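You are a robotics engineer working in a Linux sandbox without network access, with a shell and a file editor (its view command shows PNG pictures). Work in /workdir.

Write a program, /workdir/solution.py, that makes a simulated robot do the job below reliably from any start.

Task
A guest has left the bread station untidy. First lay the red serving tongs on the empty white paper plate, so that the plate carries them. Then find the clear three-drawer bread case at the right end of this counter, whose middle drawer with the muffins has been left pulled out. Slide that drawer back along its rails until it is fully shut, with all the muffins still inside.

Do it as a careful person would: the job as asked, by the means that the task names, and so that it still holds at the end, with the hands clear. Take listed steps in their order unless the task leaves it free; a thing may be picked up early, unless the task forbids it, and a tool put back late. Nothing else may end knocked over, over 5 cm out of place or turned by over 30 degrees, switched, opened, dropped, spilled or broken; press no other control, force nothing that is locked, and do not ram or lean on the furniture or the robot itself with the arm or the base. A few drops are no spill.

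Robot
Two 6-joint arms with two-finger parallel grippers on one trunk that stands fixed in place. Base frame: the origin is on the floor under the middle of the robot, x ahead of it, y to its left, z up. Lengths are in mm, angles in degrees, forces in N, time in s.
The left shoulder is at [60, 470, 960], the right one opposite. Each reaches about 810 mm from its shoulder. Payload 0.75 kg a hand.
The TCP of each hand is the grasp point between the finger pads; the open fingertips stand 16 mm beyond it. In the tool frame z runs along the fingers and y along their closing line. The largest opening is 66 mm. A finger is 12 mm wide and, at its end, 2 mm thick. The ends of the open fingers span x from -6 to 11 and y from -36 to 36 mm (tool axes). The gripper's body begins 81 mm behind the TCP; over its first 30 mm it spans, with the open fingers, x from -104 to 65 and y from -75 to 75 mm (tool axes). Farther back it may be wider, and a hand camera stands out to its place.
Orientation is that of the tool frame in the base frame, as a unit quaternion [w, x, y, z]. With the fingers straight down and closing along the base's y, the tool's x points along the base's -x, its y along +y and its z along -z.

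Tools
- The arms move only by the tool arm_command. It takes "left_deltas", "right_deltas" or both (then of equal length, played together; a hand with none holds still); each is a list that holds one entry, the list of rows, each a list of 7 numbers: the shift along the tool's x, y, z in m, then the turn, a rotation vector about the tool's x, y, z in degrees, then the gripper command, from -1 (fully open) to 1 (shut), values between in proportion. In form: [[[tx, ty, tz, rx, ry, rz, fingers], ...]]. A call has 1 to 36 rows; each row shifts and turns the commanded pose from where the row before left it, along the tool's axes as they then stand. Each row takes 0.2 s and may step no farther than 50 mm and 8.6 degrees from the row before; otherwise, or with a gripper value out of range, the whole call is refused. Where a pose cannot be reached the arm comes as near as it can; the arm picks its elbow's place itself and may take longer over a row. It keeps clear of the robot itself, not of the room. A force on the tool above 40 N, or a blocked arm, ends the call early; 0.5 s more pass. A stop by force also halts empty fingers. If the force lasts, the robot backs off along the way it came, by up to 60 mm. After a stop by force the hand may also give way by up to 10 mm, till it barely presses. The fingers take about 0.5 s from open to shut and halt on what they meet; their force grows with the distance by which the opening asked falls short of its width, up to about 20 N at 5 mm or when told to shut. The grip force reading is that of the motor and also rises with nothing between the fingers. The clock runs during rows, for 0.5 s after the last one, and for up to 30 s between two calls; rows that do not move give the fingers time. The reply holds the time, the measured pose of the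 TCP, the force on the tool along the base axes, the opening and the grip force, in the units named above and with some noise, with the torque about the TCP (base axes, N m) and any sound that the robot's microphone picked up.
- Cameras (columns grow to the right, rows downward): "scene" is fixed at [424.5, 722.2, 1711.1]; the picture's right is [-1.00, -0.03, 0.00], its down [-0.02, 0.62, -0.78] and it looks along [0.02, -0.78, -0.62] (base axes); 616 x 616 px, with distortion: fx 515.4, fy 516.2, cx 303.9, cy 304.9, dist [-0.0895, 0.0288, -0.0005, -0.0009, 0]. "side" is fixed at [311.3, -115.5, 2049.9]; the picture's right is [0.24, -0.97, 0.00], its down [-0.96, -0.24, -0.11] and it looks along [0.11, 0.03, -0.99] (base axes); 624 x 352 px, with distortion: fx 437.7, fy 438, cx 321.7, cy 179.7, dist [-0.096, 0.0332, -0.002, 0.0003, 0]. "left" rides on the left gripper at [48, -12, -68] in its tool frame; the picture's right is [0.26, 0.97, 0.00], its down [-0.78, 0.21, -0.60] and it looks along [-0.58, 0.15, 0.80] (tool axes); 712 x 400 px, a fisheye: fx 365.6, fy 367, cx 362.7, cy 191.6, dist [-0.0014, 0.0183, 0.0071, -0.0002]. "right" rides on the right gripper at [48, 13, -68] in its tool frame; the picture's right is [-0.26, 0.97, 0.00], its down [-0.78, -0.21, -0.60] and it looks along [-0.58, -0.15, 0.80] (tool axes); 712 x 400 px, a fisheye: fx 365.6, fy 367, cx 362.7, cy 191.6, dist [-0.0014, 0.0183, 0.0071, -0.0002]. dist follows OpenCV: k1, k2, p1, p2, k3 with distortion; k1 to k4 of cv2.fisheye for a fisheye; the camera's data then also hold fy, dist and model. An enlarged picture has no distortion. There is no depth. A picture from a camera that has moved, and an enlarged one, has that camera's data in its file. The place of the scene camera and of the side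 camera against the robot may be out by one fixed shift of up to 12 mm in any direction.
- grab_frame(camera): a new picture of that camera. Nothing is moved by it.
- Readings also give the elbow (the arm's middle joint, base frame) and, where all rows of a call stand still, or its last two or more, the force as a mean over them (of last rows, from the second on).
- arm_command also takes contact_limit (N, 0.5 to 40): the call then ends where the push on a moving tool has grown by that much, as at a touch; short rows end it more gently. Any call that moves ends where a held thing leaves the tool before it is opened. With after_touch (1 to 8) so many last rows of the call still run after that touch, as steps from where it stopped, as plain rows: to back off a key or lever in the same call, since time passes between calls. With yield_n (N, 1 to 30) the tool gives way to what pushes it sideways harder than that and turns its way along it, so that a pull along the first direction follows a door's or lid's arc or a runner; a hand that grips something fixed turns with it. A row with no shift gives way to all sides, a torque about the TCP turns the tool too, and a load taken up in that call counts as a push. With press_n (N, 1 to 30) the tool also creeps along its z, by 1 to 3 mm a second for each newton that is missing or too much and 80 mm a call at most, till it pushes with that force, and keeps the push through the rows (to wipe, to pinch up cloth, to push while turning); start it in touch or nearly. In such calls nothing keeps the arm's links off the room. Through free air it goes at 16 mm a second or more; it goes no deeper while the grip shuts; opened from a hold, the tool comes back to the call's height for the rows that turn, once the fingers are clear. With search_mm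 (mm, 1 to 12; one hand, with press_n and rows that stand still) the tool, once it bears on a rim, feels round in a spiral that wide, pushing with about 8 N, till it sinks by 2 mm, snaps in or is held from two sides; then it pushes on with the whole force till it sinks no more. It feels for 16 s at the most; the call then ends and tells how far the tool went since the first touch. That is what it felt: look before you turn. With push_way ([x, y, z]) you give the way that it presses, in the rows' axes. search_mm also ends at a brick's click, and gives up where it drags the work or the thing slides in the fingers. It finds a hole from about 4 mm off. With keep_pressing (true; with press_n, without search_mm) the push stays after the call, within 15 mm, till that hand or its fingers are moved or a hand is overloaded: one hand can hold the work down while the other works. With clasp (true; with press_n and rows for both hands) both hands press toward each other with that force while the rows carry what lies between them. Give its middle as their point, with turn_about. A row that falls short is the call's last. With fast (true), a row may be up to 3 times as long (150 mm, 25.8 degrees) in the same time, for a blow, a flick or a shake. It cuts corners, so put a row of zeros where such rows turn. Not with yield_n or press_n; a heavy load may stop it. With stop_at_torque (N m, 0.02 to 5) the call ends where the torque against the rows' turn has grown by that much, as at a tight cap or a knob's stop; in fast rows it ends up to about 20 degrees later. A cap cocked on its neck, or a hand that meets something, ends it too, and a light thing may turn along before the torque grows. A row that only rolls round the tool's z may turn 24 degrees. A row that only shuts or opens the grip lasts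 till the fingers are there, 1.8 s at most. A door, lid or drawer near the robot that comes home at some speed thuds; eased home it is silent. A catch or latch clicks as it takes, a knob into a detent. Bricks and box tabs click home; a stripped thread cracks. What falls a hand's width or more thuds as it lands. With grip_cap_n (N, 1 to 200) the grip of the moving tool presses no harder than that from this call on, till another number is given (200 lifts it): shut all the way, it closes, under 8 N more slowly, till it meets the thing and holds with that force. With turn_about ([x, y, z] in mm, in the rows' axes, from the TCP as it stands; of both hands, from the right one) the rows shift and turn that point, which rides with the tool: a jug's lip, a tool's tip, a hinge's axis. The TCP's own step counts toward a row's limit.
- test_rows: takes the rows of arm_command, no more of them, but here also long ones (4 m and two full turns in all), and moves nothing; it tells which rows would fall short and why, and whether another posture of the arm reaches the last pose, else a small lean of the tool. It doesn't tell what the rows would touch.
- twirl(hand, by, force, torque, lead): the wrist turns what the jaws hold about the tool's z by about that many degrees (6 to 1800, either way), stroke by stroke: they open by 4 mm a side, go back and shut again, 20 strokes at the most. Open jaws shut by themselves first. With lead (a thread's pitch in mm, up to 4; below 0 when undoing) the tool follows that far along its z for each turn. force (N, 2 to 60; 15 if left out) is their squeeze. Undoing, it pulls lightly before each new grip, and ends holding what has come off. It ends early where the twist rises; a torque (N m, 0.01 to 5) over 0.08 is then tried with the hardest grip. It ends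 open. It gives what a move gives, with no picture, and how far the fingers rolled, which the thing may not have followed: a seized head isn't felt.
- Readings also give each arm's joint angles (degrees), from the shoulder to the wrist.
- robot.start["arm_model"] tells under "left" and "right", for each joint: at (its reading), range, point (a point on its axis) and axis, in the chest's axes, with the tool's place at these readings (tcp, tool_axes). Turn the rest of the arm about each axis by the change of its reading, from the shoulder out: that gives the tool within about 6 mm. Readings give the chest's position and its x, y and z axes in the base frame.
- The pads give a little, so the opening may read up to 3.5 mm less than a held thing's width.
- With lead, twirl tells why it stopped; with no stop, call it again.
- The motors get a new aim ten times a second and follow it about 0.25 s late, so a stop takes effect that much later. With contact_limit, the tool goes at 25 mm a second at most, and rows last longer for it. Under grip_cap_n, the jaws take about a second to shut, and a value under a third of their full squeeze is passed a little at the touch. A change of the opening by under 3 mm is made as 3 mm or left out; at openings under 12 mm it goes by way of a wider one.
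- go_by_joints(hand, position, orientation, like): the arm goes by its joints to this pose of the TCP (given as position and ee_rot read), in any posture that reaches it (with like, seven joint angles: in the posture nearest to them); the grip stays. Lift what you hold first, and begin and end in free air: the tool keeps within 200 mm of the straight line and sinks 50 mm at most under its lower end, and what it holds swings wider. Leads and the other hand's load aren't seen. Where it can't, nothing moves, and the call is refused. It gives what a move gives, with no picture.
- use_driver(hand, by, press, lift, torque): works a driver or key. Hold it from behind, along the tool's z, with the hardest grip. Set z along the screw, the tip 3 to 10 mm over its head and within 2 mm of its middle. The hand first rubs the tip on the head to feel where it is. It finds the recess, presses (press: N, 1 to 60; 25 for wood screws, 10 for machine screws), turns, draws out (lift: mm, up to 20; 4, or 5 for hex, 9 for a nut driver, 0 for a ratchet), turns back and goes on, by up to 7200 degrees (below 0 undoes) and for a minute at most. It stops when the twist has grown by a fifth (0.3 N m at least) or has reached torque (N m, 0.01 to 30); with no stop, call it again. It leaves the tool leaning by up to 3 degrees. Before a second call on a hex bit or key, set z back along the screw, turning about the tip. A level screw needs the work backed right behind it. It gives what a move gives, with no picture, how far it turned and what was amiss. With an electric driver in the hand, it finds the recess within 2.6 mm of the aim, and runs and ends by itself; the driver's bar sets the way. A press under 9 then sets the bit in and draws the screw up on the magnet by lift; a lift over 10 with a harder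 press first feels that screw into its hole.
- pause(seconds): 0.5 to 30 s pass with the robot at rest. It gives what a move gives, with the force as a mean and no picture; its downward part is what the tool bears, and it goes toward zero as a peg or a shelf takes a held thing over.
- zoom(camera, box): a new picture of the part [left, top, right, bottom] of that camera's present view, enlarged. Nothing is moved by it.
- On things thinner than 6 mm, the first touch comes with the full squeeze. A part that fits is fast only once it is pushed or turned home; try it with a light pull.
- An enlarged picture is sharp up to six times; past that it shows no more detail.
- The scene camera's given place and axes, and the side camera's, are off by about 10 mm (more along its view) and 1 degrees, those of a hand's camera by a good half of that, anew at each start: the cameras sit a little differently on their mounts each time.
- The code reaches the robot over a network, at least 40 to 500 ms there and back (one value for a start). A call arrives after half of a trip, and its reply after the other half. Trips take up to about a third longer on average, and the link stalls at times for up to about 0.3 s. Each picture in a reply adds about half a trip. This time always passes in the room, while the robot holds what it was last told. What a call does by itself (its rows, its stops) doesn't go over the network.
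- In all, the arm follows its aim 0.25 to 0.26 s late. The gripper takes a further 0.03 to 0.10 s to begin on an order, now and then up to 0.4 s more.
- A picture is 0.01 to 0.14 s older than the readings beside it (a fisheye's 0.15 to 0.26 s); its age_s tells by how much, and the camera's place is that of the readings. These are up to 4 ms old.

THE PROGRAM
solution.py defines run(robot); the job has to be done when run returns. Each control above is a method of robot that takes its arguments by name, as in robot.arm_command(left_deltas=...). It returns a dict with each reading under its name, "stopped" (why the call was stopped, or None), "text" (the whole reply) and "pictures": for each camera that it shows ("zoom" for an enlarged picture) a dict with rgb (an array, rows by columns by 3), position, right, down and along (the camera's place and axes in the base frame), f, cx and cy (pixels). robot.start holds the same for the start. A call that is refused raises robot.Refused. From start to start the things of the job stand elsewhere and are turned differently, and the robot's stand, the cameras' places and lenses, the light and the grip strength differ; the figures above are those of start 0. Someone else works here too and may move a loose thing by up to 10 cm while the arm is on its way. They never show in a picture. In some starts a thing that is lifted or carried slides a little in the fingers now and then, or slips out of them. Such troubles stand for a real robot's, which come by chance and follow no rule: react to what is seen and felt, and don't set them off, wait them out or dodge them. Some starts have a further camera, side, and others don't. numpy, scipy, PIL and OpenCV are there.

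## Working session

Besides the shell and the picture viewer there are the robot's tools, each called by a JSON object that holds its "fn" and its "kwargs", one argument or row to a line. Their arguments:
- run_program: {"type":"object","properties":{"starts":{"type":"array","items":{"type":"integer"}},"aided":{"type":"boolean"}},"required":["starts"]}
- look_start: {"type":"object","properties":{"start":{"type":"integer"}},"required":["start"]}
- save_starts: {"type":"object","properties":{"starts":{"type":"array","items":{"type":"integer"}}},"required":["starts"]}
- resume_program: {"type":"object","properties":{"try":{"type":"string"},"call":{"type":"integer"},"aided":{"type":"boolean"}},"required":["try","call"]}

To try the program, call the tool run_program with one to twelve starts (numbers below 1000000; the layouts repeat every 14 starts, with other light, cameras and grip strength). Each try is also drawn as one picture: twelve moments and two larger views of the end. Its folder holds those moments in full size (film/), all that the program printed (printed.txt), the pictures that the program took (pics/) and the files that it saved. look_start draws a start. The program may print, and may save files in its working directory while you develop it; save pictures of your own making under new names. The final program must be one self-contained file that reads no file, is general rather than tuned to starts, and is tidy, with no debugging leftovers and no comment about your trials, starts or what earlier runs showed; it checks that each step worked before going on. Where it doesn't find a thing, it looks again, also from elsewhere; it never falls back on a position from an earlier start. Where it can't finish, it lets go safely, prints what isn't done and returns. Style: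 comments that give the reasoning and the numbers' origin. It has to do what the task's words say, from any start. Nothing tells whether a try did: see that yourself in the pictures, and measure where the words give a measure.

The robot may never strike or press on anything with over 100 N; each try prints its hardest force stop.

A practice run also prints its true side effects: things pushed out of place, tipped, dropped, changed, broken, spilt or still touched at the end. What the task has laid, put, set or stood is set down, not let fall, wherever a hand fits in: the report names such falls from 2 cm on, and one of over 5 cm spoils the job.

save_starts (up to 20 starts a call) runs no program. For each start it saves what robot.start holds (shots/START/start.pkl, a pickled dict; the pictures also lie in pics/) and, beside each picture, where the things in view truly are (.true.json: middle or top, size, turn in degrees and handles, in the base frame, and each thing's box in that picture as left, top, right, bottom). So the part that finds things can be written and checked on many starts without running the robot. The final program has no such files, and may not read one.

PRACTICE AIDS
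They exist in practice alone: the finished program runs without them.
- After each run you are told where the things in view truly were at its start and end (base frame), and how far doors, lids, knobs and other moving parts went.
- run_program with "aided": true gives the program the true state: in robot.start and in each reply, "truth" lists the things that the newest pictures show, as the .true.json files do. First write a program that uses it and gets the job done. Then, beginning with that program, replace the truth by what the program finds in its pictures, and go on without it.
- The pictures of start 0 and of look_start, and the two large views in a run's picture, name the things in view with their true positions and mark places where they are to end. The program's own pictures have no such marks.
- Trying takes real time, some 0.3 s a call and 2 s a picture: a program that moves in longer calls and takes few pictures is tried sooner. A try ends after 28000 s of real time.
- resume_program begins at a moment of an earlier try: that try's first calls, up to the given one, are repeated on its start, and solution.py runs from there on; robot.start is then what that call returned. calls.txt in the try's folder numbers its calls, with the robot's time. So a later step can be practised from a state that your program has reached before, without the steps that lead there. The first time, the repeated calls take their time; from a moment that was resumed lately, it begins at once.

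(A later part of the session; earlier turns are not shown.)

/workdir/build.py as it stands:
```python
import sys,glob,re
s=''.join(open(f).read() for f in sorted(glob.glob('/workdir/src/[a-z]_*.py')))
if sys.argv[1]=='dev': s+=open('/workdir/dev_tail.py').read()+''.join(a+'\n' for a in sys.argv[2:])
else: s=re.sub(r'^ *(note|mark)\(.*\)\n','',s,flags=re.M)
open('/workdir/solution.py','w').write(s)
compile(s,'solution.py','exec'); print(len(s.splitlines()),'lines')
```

```bash
cd /workdir && cat src/h_job.py
```

```text
# ---------------------------------------------------------------------------------------------
# The job

REST_BEARING = 90.0         # pointing left, an arm hides nothing on the counter from a fixed camera
LOOKOUT_BEARINGS = {"left": (-48.0, -25.0), "right": (12.0, 42.0)}      # together they cover the counter

HELD_WIDTH = (8.0, 20.0)    # both arms of the tongs, squeezed together, read 12 mm; one alone, 5 mm
WELL_ON_PLATE = 50.0        # this far off centre, the tongs' weight is still well within the plate's foot

PUSH_TILT = 65.0            # so flat that the hand's bracket passes under the top drawer's handle
PUSH_Z = HANDLE_Z + 45.0    # on the drawer's front, where fingers and camera clear its handle
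PUSH_SHORT = 21.0           # from the TCP to the front's inner face while the fingertips touch it
DEPTH_DOUBT = 35.0          # a fixed camera and the arm may differ this much on where the drawer is


@dataclass
class Load:
    """The tongs in a hand: the grip, their pose against the hand's place and heading, and its level."""
    grip: Grip
    in_hand: Tongs
    level: float
    askew: bool = False


class Job:
    def __init__(self, robot):
        self.robot = robot
        self.arms = {side: Arm(robot, side) for side in SHOULDERS}
        # What must be added to each fixed camera's given place to agree with the arms.
        self.shifts = {name: np.zeros(3) for name in ("scene", "side") if name in robot.start["pictures"]}
        self.station = Station()

    # Looking

    def view(self, camera):
        view = View(self.robot.grab_frame(camera=camera)["pictures"][camera])
        view.origin += self.shifts[camera]
        return view

    def looks(self):
        """(camera, view) from one place after another: the fixed cameras first, then the hands'."""
        for arm in self.arms.values():
            arm.swing(REST_BEARING)
        for camera in self.shifts:
            yield camera, self.view(camera)
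        for side, arm in self.arms.items():
            for angle in LOOKOUT_BEARINGS[side]:
                arm.swing(angle)
                # As high as the arm goes with ease, and tilted so as to see from the edge to the case.
                arm.travel(pose_at(raised(tucked(side, angle), 100.0, 20.0)[:3], angle, 10.0))
                view = arm.view()
                arm.travel(tucked(side, angle))
                arm.swing(REST_BEARING)
                yield side, view

    def seek(self, name, finder):
        """Look till the finder sees the thing. Gives what it found, and in which view."""
        for camera, view in self.looks():
            find = finder(view)
            if find:
                self.station.enter(name, camera, find)
                return find, view
        raise Trouble(f"no camera shows the {name}")

    def survey(self):
        station = self.station
        self.seek("plate", find_plate)
        self.seek("counter", lambda view: find_edge(view, station.places["plate"]))
        self.seek("holder", lambda view: find_holder(view, station.places["plate"], station.heading))
        self.seek("muffins", lambda view: find_muffins(view, station.heading))

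    def find_tongs_and_plate(self):
        """A fresh look at the two loose things. Gives the tongs, and whether the plate carries them."""
        last = self.station.places["plate"]
        try:
            plate, view = self.seek("plate", lambda view: find_plate(view, last) or find_plate(view))
        except Trouble:
            # Tongs that have slipped onto its rim hold the plate tipped up, so that it doesn't look
            # round. It falls back when they are lifted, and is looked for again then.
            tongs, _ = self.seek("tongs", find_tongs)
            if apart(tongs.place, last) > PLATE_RADIUS + TIPS_X + 20.0:
                raise
            return tongs.sloping(0.0), False
        tongs = find_tongs(view)    # in one picture, the camera's error is the same for both
        if not tongs:
            tongs, view = self.seek("tongs", find_tongs)
        # One picture doesn't tell their height: on the plate they are that much nearer to the camera.
        lifted = view.on_level(tongs.place, ON_PLATE_Z)
        off = apart(lifted, plate.place)
        note("tongs", tongs.match, tongs.seen, tongs.place, tongs.heading, "off", off)
        return Tongs(lifted if off < PLATE_RADIUS else tongs.place, turned(tongs.heading)), off < WELL_ON_PLATE

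    def tie(self, tongs, load=None):
        """Follow the plate, and set the fixed cameras' shifts by these tongs, whose place an arm knows."""
        station = self.station
        for camera in set(self.shifts) & set(station.cameras.values()):
            view = self.view(camera)
            if station.cameras["plate"] in (camera, *self.arms):
                plate = find_plate(view, station.places["plate"])
                if plate:
                    station.enter("plate", camera, plate)
            if load and load.askew:     # from afar, their slope would pass for a shift
                continue
            seen = fit_tongs(view, tongs, FAR_SLACK, TONGS_SPREAD) if load else find_tongs(view, tongs)
            note("tie", camera, seen and (seen.match, seen.seen, wrap(seen.heading - tongs.heading), tongs.place - seen.place), self.shifts[camera])
            if seen and seen.sure and abs(wrap(seen.heading - tongs.heading)) < 20.0:
                # The camera is off by 8 cm at most, and once it is tied only the arm's own error is left.
                by = (tongs.place - seen.place) * [1, 1, 0]
                if np.linalg.norm(by) < (45.0 if self.shifts[camera].any() else 100.0):
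                    self.shifts[camera] += by
                    station.shift(camera, by)

    # The tongs

    def lay_tongs(self):
        """Handle the tongs, leg by leg and afresh after each setback, till they are seen on the plate."""
        for tries in itertools.count():
            tongs, on_plate = self.find_tongs_and_plate()
            if on_plate:
                return
            if tries == 10:
                raise Trouble("too many tries at the tongs went wrong")
            leg = plan_leg(self.station, tongs.place, grips_on(tongs.heading))
            arm = self.arms[leg.grip.side]
            try:
                self.put(arm, self.pick(arm, tongs, leg))
            except Setback as setback:
                print(f"Trying again: {setback}.")
            finally:
                self.withdraw(arm)

    def line_up(self, arm, tongs, leg):
        """Come down over the tongs in stages, led by the hand camera. Gives them and the grip's pose."""
        hover = above(leg.start, LOOK_HEIGHTS[0])
        arm.swing(bearing(arm.side, hover))
        arm.travel(hover)
        stage, planned_for = 0, None
        for _ in range(12):
            tongs = find_tongs(arm.view(), tongs)
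            if tongs is None:
                raise Setback("the hand camera doesn't show the tongs")
            note("hand", stage, tongs.match, tongs.seen, tongs.place, tongs.heading, Rotation.from_matrix(turned(tongs.heading).T @ tongs.axes).as_rotvec(degrees=True), arm.mount)
            flip = 180.0 * round((arm.aim[3] - tongs.heading) / 180.0)      # either end may be ahead
            heading = tongs.heading + flip
            if planned_for is None or apart(tongs.place, planned_for) > 25.0:
                # Only now is it known where the station stands for the arms, or the tongs were moved.
                if stage > 0:
                    arm.reach(raised(arm.pose, 35.0, 20.0))
                self.tie(tongs)
                leg = plan_leg(self.station, tongs.place, grips_on(tongs.heading, [arm.side], [flip]))
                other = plan_leg(self.station, tongs.place, grips_on(tongs.heading))
                note("plan", leg, other)
                if other.cost < leg.cost - 1.5:
                    raise Setback("the tongs call for another grip")
                if leg.margin < -18.0:      # the hand's balls are about that much too big
                    raise Trouble("no arm has room to take the tongs to the plate")
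                stage, planned_for = 0, tongs.place
            start = taking(leg.grip, tongs.place, heading)
            ahead, aside, _ = (arm.pose - above(start, LOOK_HEIGHTS[stage]))[:3] @ turned(heading)
            twist = abs(arm.pose[3] - start[3])
            if stage == 2 and abs(aside) < 4.0 and abs(ahead) < 12.0 and twist < 4.0:
                return tongs, start
            if stage == 2:
                # Turning back, the hand goes up to twice as far as it reads: ask for half the way.
                start = raised(start, 0.0, -0.5 * ahead)
            elif np.hypot(ahead, aside) < 30.0 and twist < 15.0:
                stage += 1      # only when roughly in line, lest the hand sweep sideways low down
            arm.reach(above(start, LOOK_HEIGHTS[stage]), within=5.0, tries=2)
        raise Setback("the hand doesn't come into line with the tongs")

    def pick(self, arm, tongs, leg):
        """Take the tongs and lift them. Gives the load."""
        tongs, start = self.line_up(arm, tongs, leg)
        arm.reach(raised(start, 14.0), step=8.0)
        arm.sink(start[2], start[2])
        mark("bottom", arm)
        if arm.pose[2] > start[2] + 9.0:
            raise Setback("the fingers stand on something")
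        arm.set_fingers(1.0)
        mark("gripped", arm)
        self.check_hold(arm)
        # The fingers have centred the tongs and turned them into line.
        offset = (tongs.place - arm.pose[:3]) @ turned(arm.pose[3]) * [1, 0, 1]
        flip = 180.0 * round((tongs.heading - arm.pose[3]) / 180.0)
        grip = Grip(arm.side, start[3], flip, start[4], offset[0], 0.0)
        load = Load(grip, Tongs(offset, turned(flip)), arm.pose[2] + CARRY_HEIGHT)
        self.lift(arm, load)
        return load

    @staticmethod
    def lift(arm, load):
        lifted = carried(pose_at(arm.pose[:3], arm.pose[3], load.grip.tilt), load.level)
        # Lifting stretches the arm further, so near the end of its reach the hand also draws in.
        lifted[:3] -= np.clip(20.0 - spare_reach(arm.side, lifted), 0.0, 25.0) * unit(bearing(arm.side, lifted))
        arm.reach(lifted, within=8.0, step=8.0)
        mark("lifted", arm)

    @staticmethod
    def check_hold(arm):
        if not HELD_WIDTH[0] < arm.width < HELD_WIDTH[1]:
            raise Setback(f"the fingers are at {arm.width:.0f} mm, so they don't hold both arms of the tongs")

    def held(self, arm, load):
        """Make sure that the hand still has the tongs, and see how they hang. Gives where they are."""
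        self.check_hold(arm)
        hand = turned(arm.pose[3])
        tongs = Tongs(arm.pose[:3] + hand @ load.in_hand.place, hand @ load.in_hand.axes)
        if not load.askew and hang_askew(arm.view(), tongs):
            # Straight up before going on, lest their low end sweep the plate along.
            load.askew, load.level = True, load.level + ASKEW_HEIGHT
            self.lift(arm, load)
        return tongs

    def put(self, arm, load):
        """Carry the tongs to the plate, or to a spot on the way to it, and set them down."""
        leg = None
        for _ in range(4):
            tongs = self.held(arm, load)
            self.tie(tongs, load)
            grip = load.grip._replace(heading=arm.pose[3])
            last, leg = leg, plan_leg(self.station, np.array([*tongs.place[:2], TONGS_Z]), [grip])
            note("carry", leg)
            plate = self.station.places["plate"]
            # On arrival, see whether the plate is still there. A correction of under 15 mm gains nothing.
            if last and last.onto_plate == leg.onto_plate and (
                    not leg.onto_plate or apart(tongs.place, plate) < apart(leg.goal, plate) + 15.0):
                break
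            self.carry(arm, load, leg.end)
            mark("carried", arm)
        rest = leg.goal[2] - load.in_hand.place[2]
        arm.reach(raised(arm.pose, rest + 18.0 - arm.pose[2]), step=6.0)
        if not arm.sink(rest - 28.0, rest):
            raise Setback("nothing bears the tongs where they were to lie")
        mark("down", arm)
        arm.set_fingers(0.3, -0.1, -1.0)    # by steps, so that the tongs don't spring open
        mark("opened", arm)

    def carry(self, arm, load, end):
        """Take the held tongs over a pose, in steps so short that the arm's sag is made up for on the way."""
        start, end = carried(pose_at(arm.pose[:3], arm.pose[3], end[4]), load.level), carried(end, load.level)
        _, via = best_way(arm.side, start, end, self.station)
        for pose in np.vstack([between(start, via, 45.0), between(via, end, 45.0)]):
            self.held(arm, load)
            arm.reach(carried(pose, load.level))
        if apart(arm.pose, end) > 8.0:
            arm.reach(carried(end, load.level))

    def withdraw(self, arm):
        """Set down what the hand still holds, draw it up off the counter and tuck the arm."""
        if arm.fingers > -1.0:
            for _ in range(3):
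                if arm.width < 2.0 or arm.sink(TONGS_Z - 20.0, ON_PLATE_Z):
                    break
                # With nothing under them, the tongs have come past the edge: go 6 cm farther in.
                arm.reach(carried(arm.pose), within=10.0)
                arm.reach(arm.pose + [*(60.0 * unit(self.station.heading)), 0, 0, 0])
            arm.set_fingers(0.3, -0.1, -1.0)
        if arm.pose[2] < TONGS_Z + 60.0:
            arm.reach(raised(arm.pose, 40.0, 8.0), within=12.0, tries=2, step=8.0)
        free = arm.aim
        hover = backed(free, max(ON_PLATE_Z + LOOK_HEIGHTS[0] - arm.pose[2], 0.0))
        try:
            arm.travel(hover, tucked(arm.side, bearing(arm.side, hover)))
        except Setback as setback:
            # Something is nearer than it looked: back to where the arm was free, and out over the edge.
            print(f"Going round: {setback}.")
            outside = free - [*(150.0 * unit(self.station.heading)), 0, 0, 0]
            arm.travel(free, outside, tucked(arm.side, bearing(arm.side, outside)), step=12.0)

    # The drawer

    def shut_drawer(self):
        """Push the drawer home, and make sure by feel, by ear and by eye that it stays there."""
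        station = self.station
        self.seek("muffins", lambda view: find_muffins(view, station.heading))      # it may have moved since
        camera = station.cameras["muffins"]
        for again in (False, True, True):
            gap, clicked = self.push_drawer()
            # In the shut case the muffins are mostly hidden; where they show, they must be well inside.
            row = camera in self.shifts and find_muffins(self.view(camera), station.heading)
            if row:
                gap = max(gap, CASE_DEPTH + PANE_AHEAD - station.local(row.place)[0])
            note("gap", gap, clicked)
            # A drawer that has stopped at the case's front without a click gets a second push.
            if gap < DEPTH_DOUBT and (clicked or again):
                return
        raise Trouble(f"the drawer stays about {gap:.0f} mm out")

    def push_drawer(self):
        """Push with the shut fingertips, square on the middle of the drawer's front.

        Gives how far short of the case's front it stopped, and whether its catch clicked.
        """
        arm, station = self.arms["right"], self.station
        row, middle, _ = station.local(station.places["muffins"])
        front, home = row - PANE_AHEAD - PUSH_SHORT, CASE_DEPTH - PUSH_SHORT

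        def pose(depth):
            return pose_at(station.placed(np.array([depth, middle, PUSH_Z])), station.heading, PUSH_TILT)

        clear = pose(front - 2 * DEPTH_DOUBT)
        arm.swing(0.0)
        arm.travel(clear)
        try:
            arm.set_fingers(1.0)
            arm.reach(pose(front - DEPTH_DOUBT - 10.0), within=5.0, tries=2)
            mark("prepush", arm)
            clicked = self.push(arm, pose, home)
            gap = home - station.local(arm.pose[:3])[0]
            note("pushed", gap, clicked)
            # Let up slowly, so that the drawer doesn't spring back off its stop. Going backwards the
            # hand sags, so it is also lifted: its fingertips are not to drag on the handle.
            arm.travel(raised(arm.aim, RISING_LEAD, 30.0), step=2.0)
        finally:
            arm.reach(clear)
            arm.travel(tucked("right", 0.0))
            arm.set_fingers(-1.0)
        arm.swing(REST_BEARING)
        return gap, clicked

    def push(self, arm, pose, home):
        """Push along the rails till the drawer goes no farther. Tells whether it clicked."""
        inward = unit(self.station.heading)
        clicked, force, sliding = False, 0.0, [10.0]
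        depth = self.station.local(arm.pose[:3])[0]
        for _ in range(150):
            # Short steps ease it home. Against the stop, each millimetre adds up to 5 N.
            step = 1.5 if clicked or force > 24.0 else 3.0 if depth > home - DEPTH_DOUBT - 10.0 else 10.0
            # Each step also mends a millimetre of the hand's drift off its line.
            mended = arm.aim + np.clip(pose(depth) - arm.pose, -1.0, 1.0)
            try:
                arm.travel(raised(mended, 0.0, -step), step=5.0)
            except Setback:
                return clicked or "click" in arm.heard
            before, depth = depth, self.station.local(arm.pose[:3])[0]
            force = -arm.force @ inward
            clicked |= "click" in arm.heard
            stalled = depth - before < 0.4 * step
            if clicked:
                # The catch takes within a millimetre of the stop; a light press closes that too.
                if stalled or force > np.median(sliding[-5:]) + 6.0:
                    break
            elif not stalled:
                sliding.append(force)
            elif force > 36.0:      # just under the arm's own stop: 25 N for a drawer, and the friction
                break
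        return clicked


def run(robot):
    job = Job(robot)
    undone = ["the tongs haven't been seen on the plate", "the drawer isn't shut"]
    try:
        job.survey()
        job.lay_tongs()
        undone = undone[1:]
        job.shut_drawer()
        # Someone may have moved the tongs or the plate meanwhile; if not, this only looks.
        undone = ["the tongs haven't stayed on the plate"]
        job.lay_tongs()
    except (Trouble, robot.Refused) as trouble:
        print(f"Not done: {' and '.join(undone)}, because {trouble}.")
    else:
        print("Done: the tongs lie on the plate and the drawer is shut.")
```

```bash
cd /workdir && cp -r src src_v7 && python3 build.py final && wc -l solution.py && awk 'length>120' solution.py; grep -nE "note\(|mark\(|truth|pickle|open\(" solution.py; python3 -m pyflakes solution.py 2>&1 | head; python3 -c "import solution"; sed -n 1,420p solution.py
```

```text
1299 lines
1299 solution.py
python3.13: No module named pyflakes
"""Tidy the bread station: lay the tongs on the paper plate, then shut the muffin drawer.

Lengths are in mm, angles in degrees, forces in N; positions are in the base frame.

A fixed camera gives the lay of the counter, but is off by 2 to 4 cm as a whole. The hand camera,
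calibrated on the fingertips in its own picture, guides the grasp. Where the tongs then are, by
the arm and by the fixed camera, ties the two together for the way to the plate.

The tongs are squeezed shut at their middle, carried low, and lowered till the plate bears them;
this is repeated from a fresh look till a picture shows them on the plate. Then the right hand's
shut fingertips ease the drawer home till its catch clicks.
"""
import itertools
from collections import namedtuple
from dataclasses import dataclass

import cv2
import numpy as np
from scipy.ndimage import map_coordinates
from scipy.optimize import least_squares
from scipy.spatial.transform import Rotation

UP = np.array([0.0, 0.0, 1.0])

# Sizes of the station's things, measured in rectified pictures.
COUNTER_Z = 865.0
PLATE_RADIUS = 108.0
PLATE_RIM_Z = COUNTER_Z + 17.0
HOLDER_HALF = 55.0                  # the orange holder behind the plate is square
HOLDER_TOP_Z = COUNTER_Z + 200.0
MUFFIN_Z = COUNTER_Z + 258.0        # where a muffin's cap is widest
MUFFIN_PITCH = (88.0, 92.0)         # between rows (along the rails) and between columns
MUFFIN_RADIUS = 38.0
PANE_AHEAD = 52.0                   # from the front row's middle to the drawer's clear front
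HANDLE_Z = COUNTER_Z + 231.0
CASE_DEPTH = 248.0                  # from the counter's edge to the case's front

# The tongs' frame: x runs from the hinge towards the blades, z is up when they lie on their side.
# Its origin is the grip point, near their centre of weight, where they are 42 mm wide and so
# leave 12 mm on either side in the open hand.
HINGE_X, TIPS_X = -110.0, 153.0
TONGS_Z = COUNTER_Z + 15.0          # they rest on the 30 mm high hinge knobs and blades
ON_PLATE_Z = TONGS_Z + 14.0         # across the plate, their arms rest on its rim
TONGS_SPREAD = 7.0                  # each arm swings in by this angle when they are squeezed shut


class Trouble(Exception):
    """A step can't be finished; the message says what isn't done."""


class Setback(Trouble):
    """A step went wrong in a way that a fresh look and another try may mend."""


def unit(angle):
    """The level unit vector(s) at this heading."""
    a = np.radians(angle)
    return np.stack([np.cos(a), np.sin(a), np.zeros_like(a)], axis=-1)


def heading_of(vector):
    return np.degrees(np.arctan2(vector[..., 1], vector[..., 0]))


def wrap(angle):
    return (angle + 180.0) % 360.0 - 180.0


def apart(a, b):
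    """The level distance between places."""
    return np.linalg.norm(np.asarray(a)[..., :2] - np.asarray(b)[..., :2], axis=-1)


def turned(angle):
    """The rotation matrix for a turn about the vertical."""
    return Rotation.from_euler("z", angle, degrees=True).as_matrix()


# ---------------------------------------------------------------------------------------------
# Pictures

# Things are searched for in plan views: pictures redrawn as seen from straight above, with
# 2 mm cells, over all of the counter that either arm can reach. Rows run along x, columns along y.
CELL = 2.0
PLAN_X = np.arange(200.0, 900.0, CELL)
PLAN_Y = np.arange(-900.0, 800.0, CELL)

# What a search gives. Scores run from 0 to 1; the least that each search accepts lies between what
# a partly hidden thing scores and what the best look-alike does.
Find = namedtuple("Find", "score place heading")


def smooth(image, sigma):
    return cv2.GaussianBlur(np.asarray(image, np.float32), (0, 0), sigma)


def ramp(value, low, high):
    """0 at low, 1 at high, even in between."""
    return np.clip((value - low) / (high - low), 0.0, 1.0).astype(np.float32)


class View:
    """One picture with its camera, freed of its colour cast."""

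    def __init__(self, picture):
        self.origin = np.array(picture["position"], float)
        self.axes = np.array([picture[k] for k in ("right", "down", "along")], float)
        self.focal = np.array([picture["f"], picture.get("fy", picture["f"])], float)
        self.centre = np.array([picture["cx"], picture["cy"]], float)
        self.dist = np.array(picture.get("dist", np.zeros(5)), float)
        self.fisheye = picture.get("model") == "fisheye"

        # The bright, nearly colourless pixels are the counter and the plate: make them grey.
        rgb = smooth(picture["rgb"], 0.6) + 1.0
        self.glare = rgb.mean(axis=2) > 251.0       # burnt out, but for the grain
        sample = rgb[::3, ::3].reshape(-1, 3)
        level = sample.mean(axis=1)
        pale = np.ptp(sample, axis=1) < 0.3 * level
        pale &= level >= np.percentile(level[pale] if pale.any() else level, 60)
        grey = sample[pale] if pale.any() else np.full((1, 3), 150.0)
        self.rgb = rgb * np.median(grey.mean(axis=1, keepdims=True) / grey, axis=0).astype(np.float32)
        self.size = np.array(rgb.shape[1::-1])
        self.light = self.rgb.mean(axis=2) / np.float32(np.median(grey))    # 1 on the counter

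        r, g, b = cv2.split(self.rgb)
        self.strength = (r - b) / (r + b + 12.0)    # 0 for grey; 12 keeps dark grain out of it
        # The hue stays the same where a thin part blends with grey. It is about 0.03 for the
        # tongs, 0.24 for the holder, 0.35 for the dark muffins and 0.6 for the light ones.
        self.hue = (g - b) / np.maximum(r - b, 4.0)

    def red(self):
        """The tongs' red. From afar their arms are two pixels thin, and so only half as strong."""
        strong = ramp(self.strength, 0.12, 0.36) if self.fisheye else ramp(self.strength, 0.07, 0.24)
        return strong * ramp(self.hue, 0.19, 0.12) * ramp(self.hue, -0.3, -0.15)

    def robot(self):
        """The robot is dark and colourless. What it covers counts as unseen, not as absent."""
        return ramp(self.light, 0.55, 0.42) * ramp(self.strength, 0.25, 0.15)

    def pixels(self, points):
        """Column and row of each point; far outside the picture for one behind the camera."""
        c = (np.asarray(points, float) - self.origin) @ self.axes.T
        off = np.maximum(np.hypot(c[..., 0], c[..., 1]), 1e-9)
        angle = np.arctan2(off, c[..., 2])
        k = self.dist
        if self.fisheye:
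            a2 = np.minimum(angle, 1.5) ** 2
            radius = angle * (1 + a2 * (k[0] + a2 * (k[1] + a2 * (k[2] + a2 * k[3]))))
        else:
            # The tangential terms come to a fraction of a pixel and are left out.
            radius = np.tan(np.minimum(angle, 1.4))
            r2 = np.minimum(radius, 1.5) ** 2
            radius = radius * (1 + r2 * (k[0] + r2 * (k[1] + r2 * k[4])))
        return c[..., :2] * (radius / off)[..., None] * self.focal + self.centre

    def on_level(self, point, z):
        """The point at the height z that the camera sees in line with this one."""
        return point + (self.origin - point) * (z - point[2]) / (self.origin[2] - point[2])

    def plan(self, z, *images):
        """Plan views of these images on the level z, and which cells the picture covers."""
        x, y = np.meshgrid(PLAN_X, PLAN_Y, indexing="ij")
        uv = self.pixels(np.stack([x, y, np.full_like(x, z)], axis=-1)).astype(np.float32)
        inside = ((uv >= 1) & (uv <= self.size - 2)).all(axis=-1)
        return [cv2.remap(np.asarray(i, np.float32), uv, None, cv2.INTER_LINEAR) * inside
                for i in images] + [inside]


def stencil(half):
    """The x and y offsets of the cells of a square kernel that reaches this far."""
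    steps = np.arange(-int(half / CELL), int(half / CELL) + 1) * CELL
    return np.meshgrid(steps, steps, indexing="ij")


def correlate(image, kernel):
    return cv2.filter2D(image, -1, kernel.astype(np.float32), borderType=cv2.BORDER_CONSTANT)


def cells_within(radius, place):
    """The cells of a plan view that lie this near to a place."""
    return np.hypot(PLAN_X[:, None] - place[0], PLAN_Y - place[1]) < radius


def peak(score, z, heading=0.0):
    """The best cell of a plan view of scores."""
    i, j = np.unravel_index(np.argmax(score), score.shape)
    return Find(float(score[i, j]), np.array([PLAN_X[i], PLAN_Y[j], z]), float(heading))


def best_of(finds, least):
    """The best of these finds, or None if it scores too little."""
    best = max(finds, key=lambda find: find.score)
    return best if best.score > least else None


def slopes(view, z):
    """Plan views of the direction in which the picture brightens, 1 long at any clear edge."""
    light, inside = view.plan(z, view.light)
    level = smooth(np.log(light + 0.1), 0.9)
    gx, gy = np.gradient(level)
    # 1.2 % a cell is a little over the grain; the picture's own border is no edge.
    scale = cv2.erode(inside.astype(np.uint8), np.ones((9, 9), np.uint8)) / np.sqrt(gx ** 2 + gy ** 2 + 0.012 ** 2)
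    return (gx * scale).astype(np.float32), (gy * scale).astype(np.float32)


def find_plate(view, near=None):
    """The plate's centre: a circle of its size that is brighter inside than out.

    The robot, the tongs and glare may hide its rim. Near a known place, within the 10 cm by which it
    may have been moved, a third of the rim will do; elsewhere shading on the counter would pass for that.
    """
    gx, gy = slopes(view, PLATE_RIM_Z)
    covered, glare, inside = view.plan(PLATE_RIM_Z, np.maximum(view.robot(), view.red()), view.glare)
    glare = cv2.erode(glare, np.ones((3, 3), np.uint8))
    free = (1.0 - cv2.dilate(covered, np.ones((7, 7), np.uint8))) * (1.0 - glare) * inside
    allowed, share = (1.0, 0.85) if near is None else (cells_within(130.0, near), 0.35)
    x, y = stencil(PLATE_RADIUS + 15)
    radius = np.maximum(np.hypot(x, y), 1.0)
    found = []
    for scale in np.linspace(0.955, 1.045, 7):      # the camera's distance is off by up to 4 %
        ring = np.exp(-0.5 * ((radius - scale * PLATE_RADIUS) / 1.5) ** 2)
        ring /= ring.sum()
        score = -correlate(gx * free, ring * x / radius) - correlate(gy * free, ring * y / radius)
        found.append(peak(allowed * score / np.maximum(correlate(free, ring), share), PLATE_RIM_Z))
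    return best_of(found, 0.59 if near is None else 0.65)


def find_edge(view, plate):
    """A point on the counter's front edge; the heading points into the counter.

    It is the long straight line, 4 to 26 cm before the plate's middle, behind which it is brighter.
    """
    gx, gy = slopes(view, COUNTER_Z)
    inside, = view.plan(COUNTER_Z)
    depth, along = np.meshgrid(np.arange(-260.0, -40.0, CELL), np.arange(-450.0, 500.0, 5.0), indexing="ij")
    found = []
    for heading in np.arange(-14.0, 14.1, 0.25):    # the robot faces the counter
        inward, left = unit(heading), unit(heading + 90)
        p = plate + depth[..., None] * inward + along[..., None] * left
        cells = np.float32((p[..., 1::-1] - [PLAN_Y[0], PLAN_X[0]]) / CELL)
        step, shown = (cv2.remap(np.float32(image), cells, None, cv2.INTER_LINEAR)
                       for image in (gx * inward[0] + gy * inward[1], inside))
        # A hand camera has little more than half of that length in view.
        score = (np.maximum(step, 0) ** 3).mean(axis=1) / np.maximum(shown.mean(axis=1), 0.6)
        found.append(Find(score.max(), plate + depth[np.argmax(score), 0] * inward, heading))
    return best_of(found, 0.55)


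def find_holder(view, plate, heading):
    """The middle of the holder's foot: the upright box that best fills the orange behind the plate."""
    orange = ramp(view.strength, 0.4, 0.55) * ramp(view.hue, 0.33, 0.29) * ramp(view.hue, 0.05, 0.12)
    orange, _ = view.plan(COUNTER_Z, orange)
    # Seen on the counter's level, the box reaches from its foot to the shadow of its top.
    square = np.array([[a, b, 0.0] for a in (-1, 1) for b in (-1, 1)]) @ turned(heading).T * HOLDER_HALF
    grow = (view.origin[2] - COUNTER_Z) / (view.origin[2] - HOLDER_TOP_Z)
    behind = plate + (PLATE_RADIUS + HOLDER_HALF) * unit(heading)
    lean = (behind - view.origin) * (grow - 1)
    outline = np.vstack([square, square * grow + lean])[:, :2]
    half = int(np.abs(outline).max() / CELL) + 12
    shape = np.zeros((2 * half + 1, 2 * half + 1), np.uint8)
    cv2.fillConvexPoly(shape, cv2.convexHull(np.int32(outline[:, ::-1] / CELL + half + 0.5)), 1)
    kernel = 2.0 * shape - cv2.dilate(shape, np.ones((17, 17), np.uint8))
    # Farther off there is wood of much the same colour. From the right, the drawer hides half the box.
    score = cells_within(180.0, behind) * correlate(orange, kernel / shape.sum())
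    return best_of([peak(score, COUNTER_Z, heading)], 0.22)


def find_muffins(view, heading):
    """The middle of the muffins' front row: they stand in rows of four, light and dark in turn."""
    baked = ramp(view.strength, 0.13, 0.22) * ramp(view.hue, 0.24, 0.3)
    light, dark, _ = view.plan(MUFFIN_Z, baked * ramp(view.hue, 0.48, 0.56) * ramp(view.light, 0.45, 0.6),
                               baked * ramp(view.hue, 0.5, 0.44) * ramp(view.light, 0.8, 0.65))
    x, y = stencil(280)
    found = []
    for angle in heading + np.arange(-4.0, 4.1, 2.0):
        inward, left = unit(angle), unit(angle + 90)
        u, v = x * inward[0] + y * inward[1], x * left[0] + y * left[1]
        fields, border = np.zeros((2, 2) + x.shape)
        for row, column in itertools.product(range(-1, 3), range(-1, 5)):
            cap = np.hypot(u - row * MUFFIN_PITCH[0], v - (column - 1.5) * MUFFIN_PITCH[1]) < MUFFIN_RADIUS
            if row >= 0 and 0 <= column < 4:
                # The case hides the third row from most sides, so it counts for little.
                fields[(row + column) % 2] += (0.25, 0.2, 0.05)[row] * cap / cap.sum()
            elif row < 2:
                border[(row + column) % 2] += 0.4 * cap / cap.sum()
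        for a, b in ((0, 1), (1, 0)):
            # Both kinds must be in their places: bagels or wood alone give no score.
            score = np.minimum(correlate(light - dark, fields[a]) - correlate(light, fields[b]) * 0.3,
                               correlate(dark - light, fields[b]) - correlate(dark, fields[a]) * 0.3)
            # A row or a column off, the pattern fits nearly as well, but goes on past its border.
            # The light muffins tell that, as they keep their colour behind the clear panes.
            score -= np.maximum(correlate(light, border[a] - border[b]), 0.0)
            found.append(peak(score, MUFFIN_Z, angle))
    return best_of(found, 0.4)


# ---------------------------------------------------------------------------------------------
# The tongs in a picture

# Sections through an arm's red parts: distance from the hinge, distance from the middle line,
# half thickness and half height. Bare steel lies between the sleeve and the blade.
SLEEVE = [(19, 7.5, 2.6, 8.5), (55, 11.7, 2.6, 8.3), (91, 16.0, 2.6, 8.0), (127, 20.2, 2.6, 7.8),
          (163, 24.5, 2.6, 7.5)]
BLADE = [(208, 30.0, 2.0, 4.5), (226, 32.2, 2.5, 11.0), (242, 33.8, 2.5, 14.0), (256, 33.8, 2.0, 10.5),
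         (263, 33.5, 1.0, 3.0)]

# How far a guess at the tongs may be off (sideways, in height, in tilt, in heading). A fixed camera
# is too far away to tell height or tilt; the hand, and its camera, is off level by some degrees.
FAR_SLACK = (30.0, 1.0, 1.0, 10.0)
NEAR_SLACK = (30.0, 15.0, 4.0, 8.0)
HELD_SLACK = (4.0, 4.0, 10.0, 2.0)      # between the pads they can do little but swivel


def tongs_parts(closing=0.0):
    """The red of the tongs as convex pieces of 16 points each, their arms swung in by closing."""
    ring = unit(np.arange(8) * 45.0 + 22.5)
    parts = []
    for side in (1, -1):
        swing = turned(-side * closing)
        for sections in (SLEEVE, BLADE):
            loops = [np.array([s, side * y, 0]) + ring[:, [2, 0, 1]] * [0, thick, high] / ring[0, 0]
                     for s, y, thick, high in sections]
            parts += [np.vstack(pair) @ swing.T for pair in zip(loops, loops[1:])]
        parts.append(np.vstack([8.3 * ring + [0, 0, side * z] for z in (10.5, 14.5)]))     # hinge knob
    parts.append(np.vstack([7.5 * ring + [-13, 0, z] for z in (-1.5, 1.5)]))               # hanging ring
    return np.array(parts) + [HINGE_X, 0, 0]


@dataclass
class Tongs:
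    """Where the tongs were seen, and how well."""
    place: np.ndarray
    axes: np.ndarray
    match: float = 0.0      # overlap of the red that is seen with the red that is expected
    seen: float = 0.0       # share of their length that is in view and uncovered

    @property
    def heading(self):
        return float(heading_of(self.axes[:, 0]))

    @property
    def sure(self):
        """Open, level tongs match other red things, such as the holder's utensils, by 0.7 at most."""
        return self.match > 0.8 and self.seen > 0.25

    @property
    def slope(self):
        """The angle by which the blades hang down."""
        return float(-np.degrees(np.arcsin(self.axes[2, 0])))

    def sloping(self, angle):
        return Tongs(self.place, Rotation.from_euler("ZY", [self.heading, angle], degrees=True).as_matrix())


def tongs_guesses(view, z, allowed):
    """The three likeliest places of open tongs at this height, from a search over all headings."""
    red, _ = view.plan(z, smooth(view.red(), 1.0))
    red = np.minimum(smooth(red, 1.5) * 2.5, 1.0)   # thin from above, broad from aside: count both alike
    parts = tongs_parts()
    half = int(175 / CELL)
    found = []
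    for heading in np.arange(-180.0, 180.0, 4.0):
        shape = np.zeros((2 * half + 1, 2 * half + 1), np.uint8)
        for part in parts @ turned(heading).T:
            cv2.fillConvexPoly(shape, cv2.convexHull(np.int32(part[:, 1::-1] / CELL + half + 0.5)), 1)
        # Red must lie on the arms and not 12 to 24 mm beside them, as it does in a broad patch.
        away = cv2.distanceTransform(1 - shape, cv2.DIST_L2, 3) * CELL
        beside = (away > 12) & (away < 24)
        found.append(peak(allowed * correlate(red, shape / shape.sum() - beside / beside.sum()), z, heading))
    guesses = []
    for _, place, heading in sorted(found, key=lambda find: -find.score):
        if all(abs(wrap(heading - g.heading)) > 25 or apart(place, g.place) > 40 for g in guesses):
            guesses.append(Tongs(place, turned(heading)))
    return guesses[:3]


def fit_tongs(view, guess, slack, closing=0.0, blurs=(8.0, 4.0, 1.5)):
    """Move the model from a guess till its outline covers the red in the picture.

    slack is how far the guess may be off: (sideways, in height, in tilt, in heading). Both outlines
    are blurred, first much and then little (in mm), which draws the model in from afar.
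    """
    parts = tongs_parts(closing)
    red, free = view.red(), 1.0 - view.robot()
    scale = view.focal[0] / np.linalg.norm(guess.place - view.origin)   # pixels a millimetre
    spread = np.array([slack[0], slack[0], slack[1], slack[2], slack[2], slack[3]], float)

    def pose(x):
        return guess.place + x[:3], Rotation.from_rotvec(x[3:], degrees=True).as_matrix() @ guess.axes

    def outline(x, corner, shape, shrink):
        place, axes = pose(x)
        # Drawn twice as fine and then averaged, so that it follows steps of under a pixel.
        canvas = np.zeros((2 * shape[0], 2 * shape[1]), np.uint8)
        uv = (view.pixels(parts @ axes.T + place) - corner + 0.5) * 2 / shrink - 0.5
        for part in np.int32(np.clip(uv, -4000, 4000) * 16):
            cv2.fillConvexPoly(canvas, cv2.convexHull(part), 255, cv2.LINE_8, 4)
        return cv2.resize(canvas, shape[::-1], interpolation=cv2.INTER_AREA).astype(np.float32) / 255

    x = np.zeros(6)
    for blur in blurs:
        sigma = max(blur * scale, 1.0)
        shrink = max(1, int(sigma / 2))
        place, axes = pose(x)
        uv = view.pixels(parts @ axes.T + place).reshape(-1, 2)
        low = np.clip(uv.min(axis=0) - 3 * sigma - 4, 0, view.size).astype(int)
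        cells = (np.clip(uv.max(axis=0) + 3 * sigma + 4, 0, view.size).astype(int) - low) // shrink
        if cells.min() < 4:
            return Tongs(*pose(x))
        window = np.s_[low[1]:low[1] + cells[1] * shrink, low[0]:low[0] + cells[0] * shrink]
        want, known = (cv2.resize(i[window], tuple(cells), interpolation=cv2.INTER_AREA) for i in (red, free))
        # Being off by about the blur costs as much as 30 times the slack would.
        weight = 30.0 / np.sqrt((smooth(want * known, sigma / shrink) ** 2).sum() + 1e-3)

        def misfit(x):
            error = smooth((outline(x, low, want.shape, shrink) - want) * known, sigma / shrink)
            return np.concatenate([error[::2, ::2].ravel() * 2 * weight, x / spread])

        def gradient(x):
            steps = np.diag([0.5, 0.5, 0.5, 1.0, 1.0, 0.3]) * blur
```

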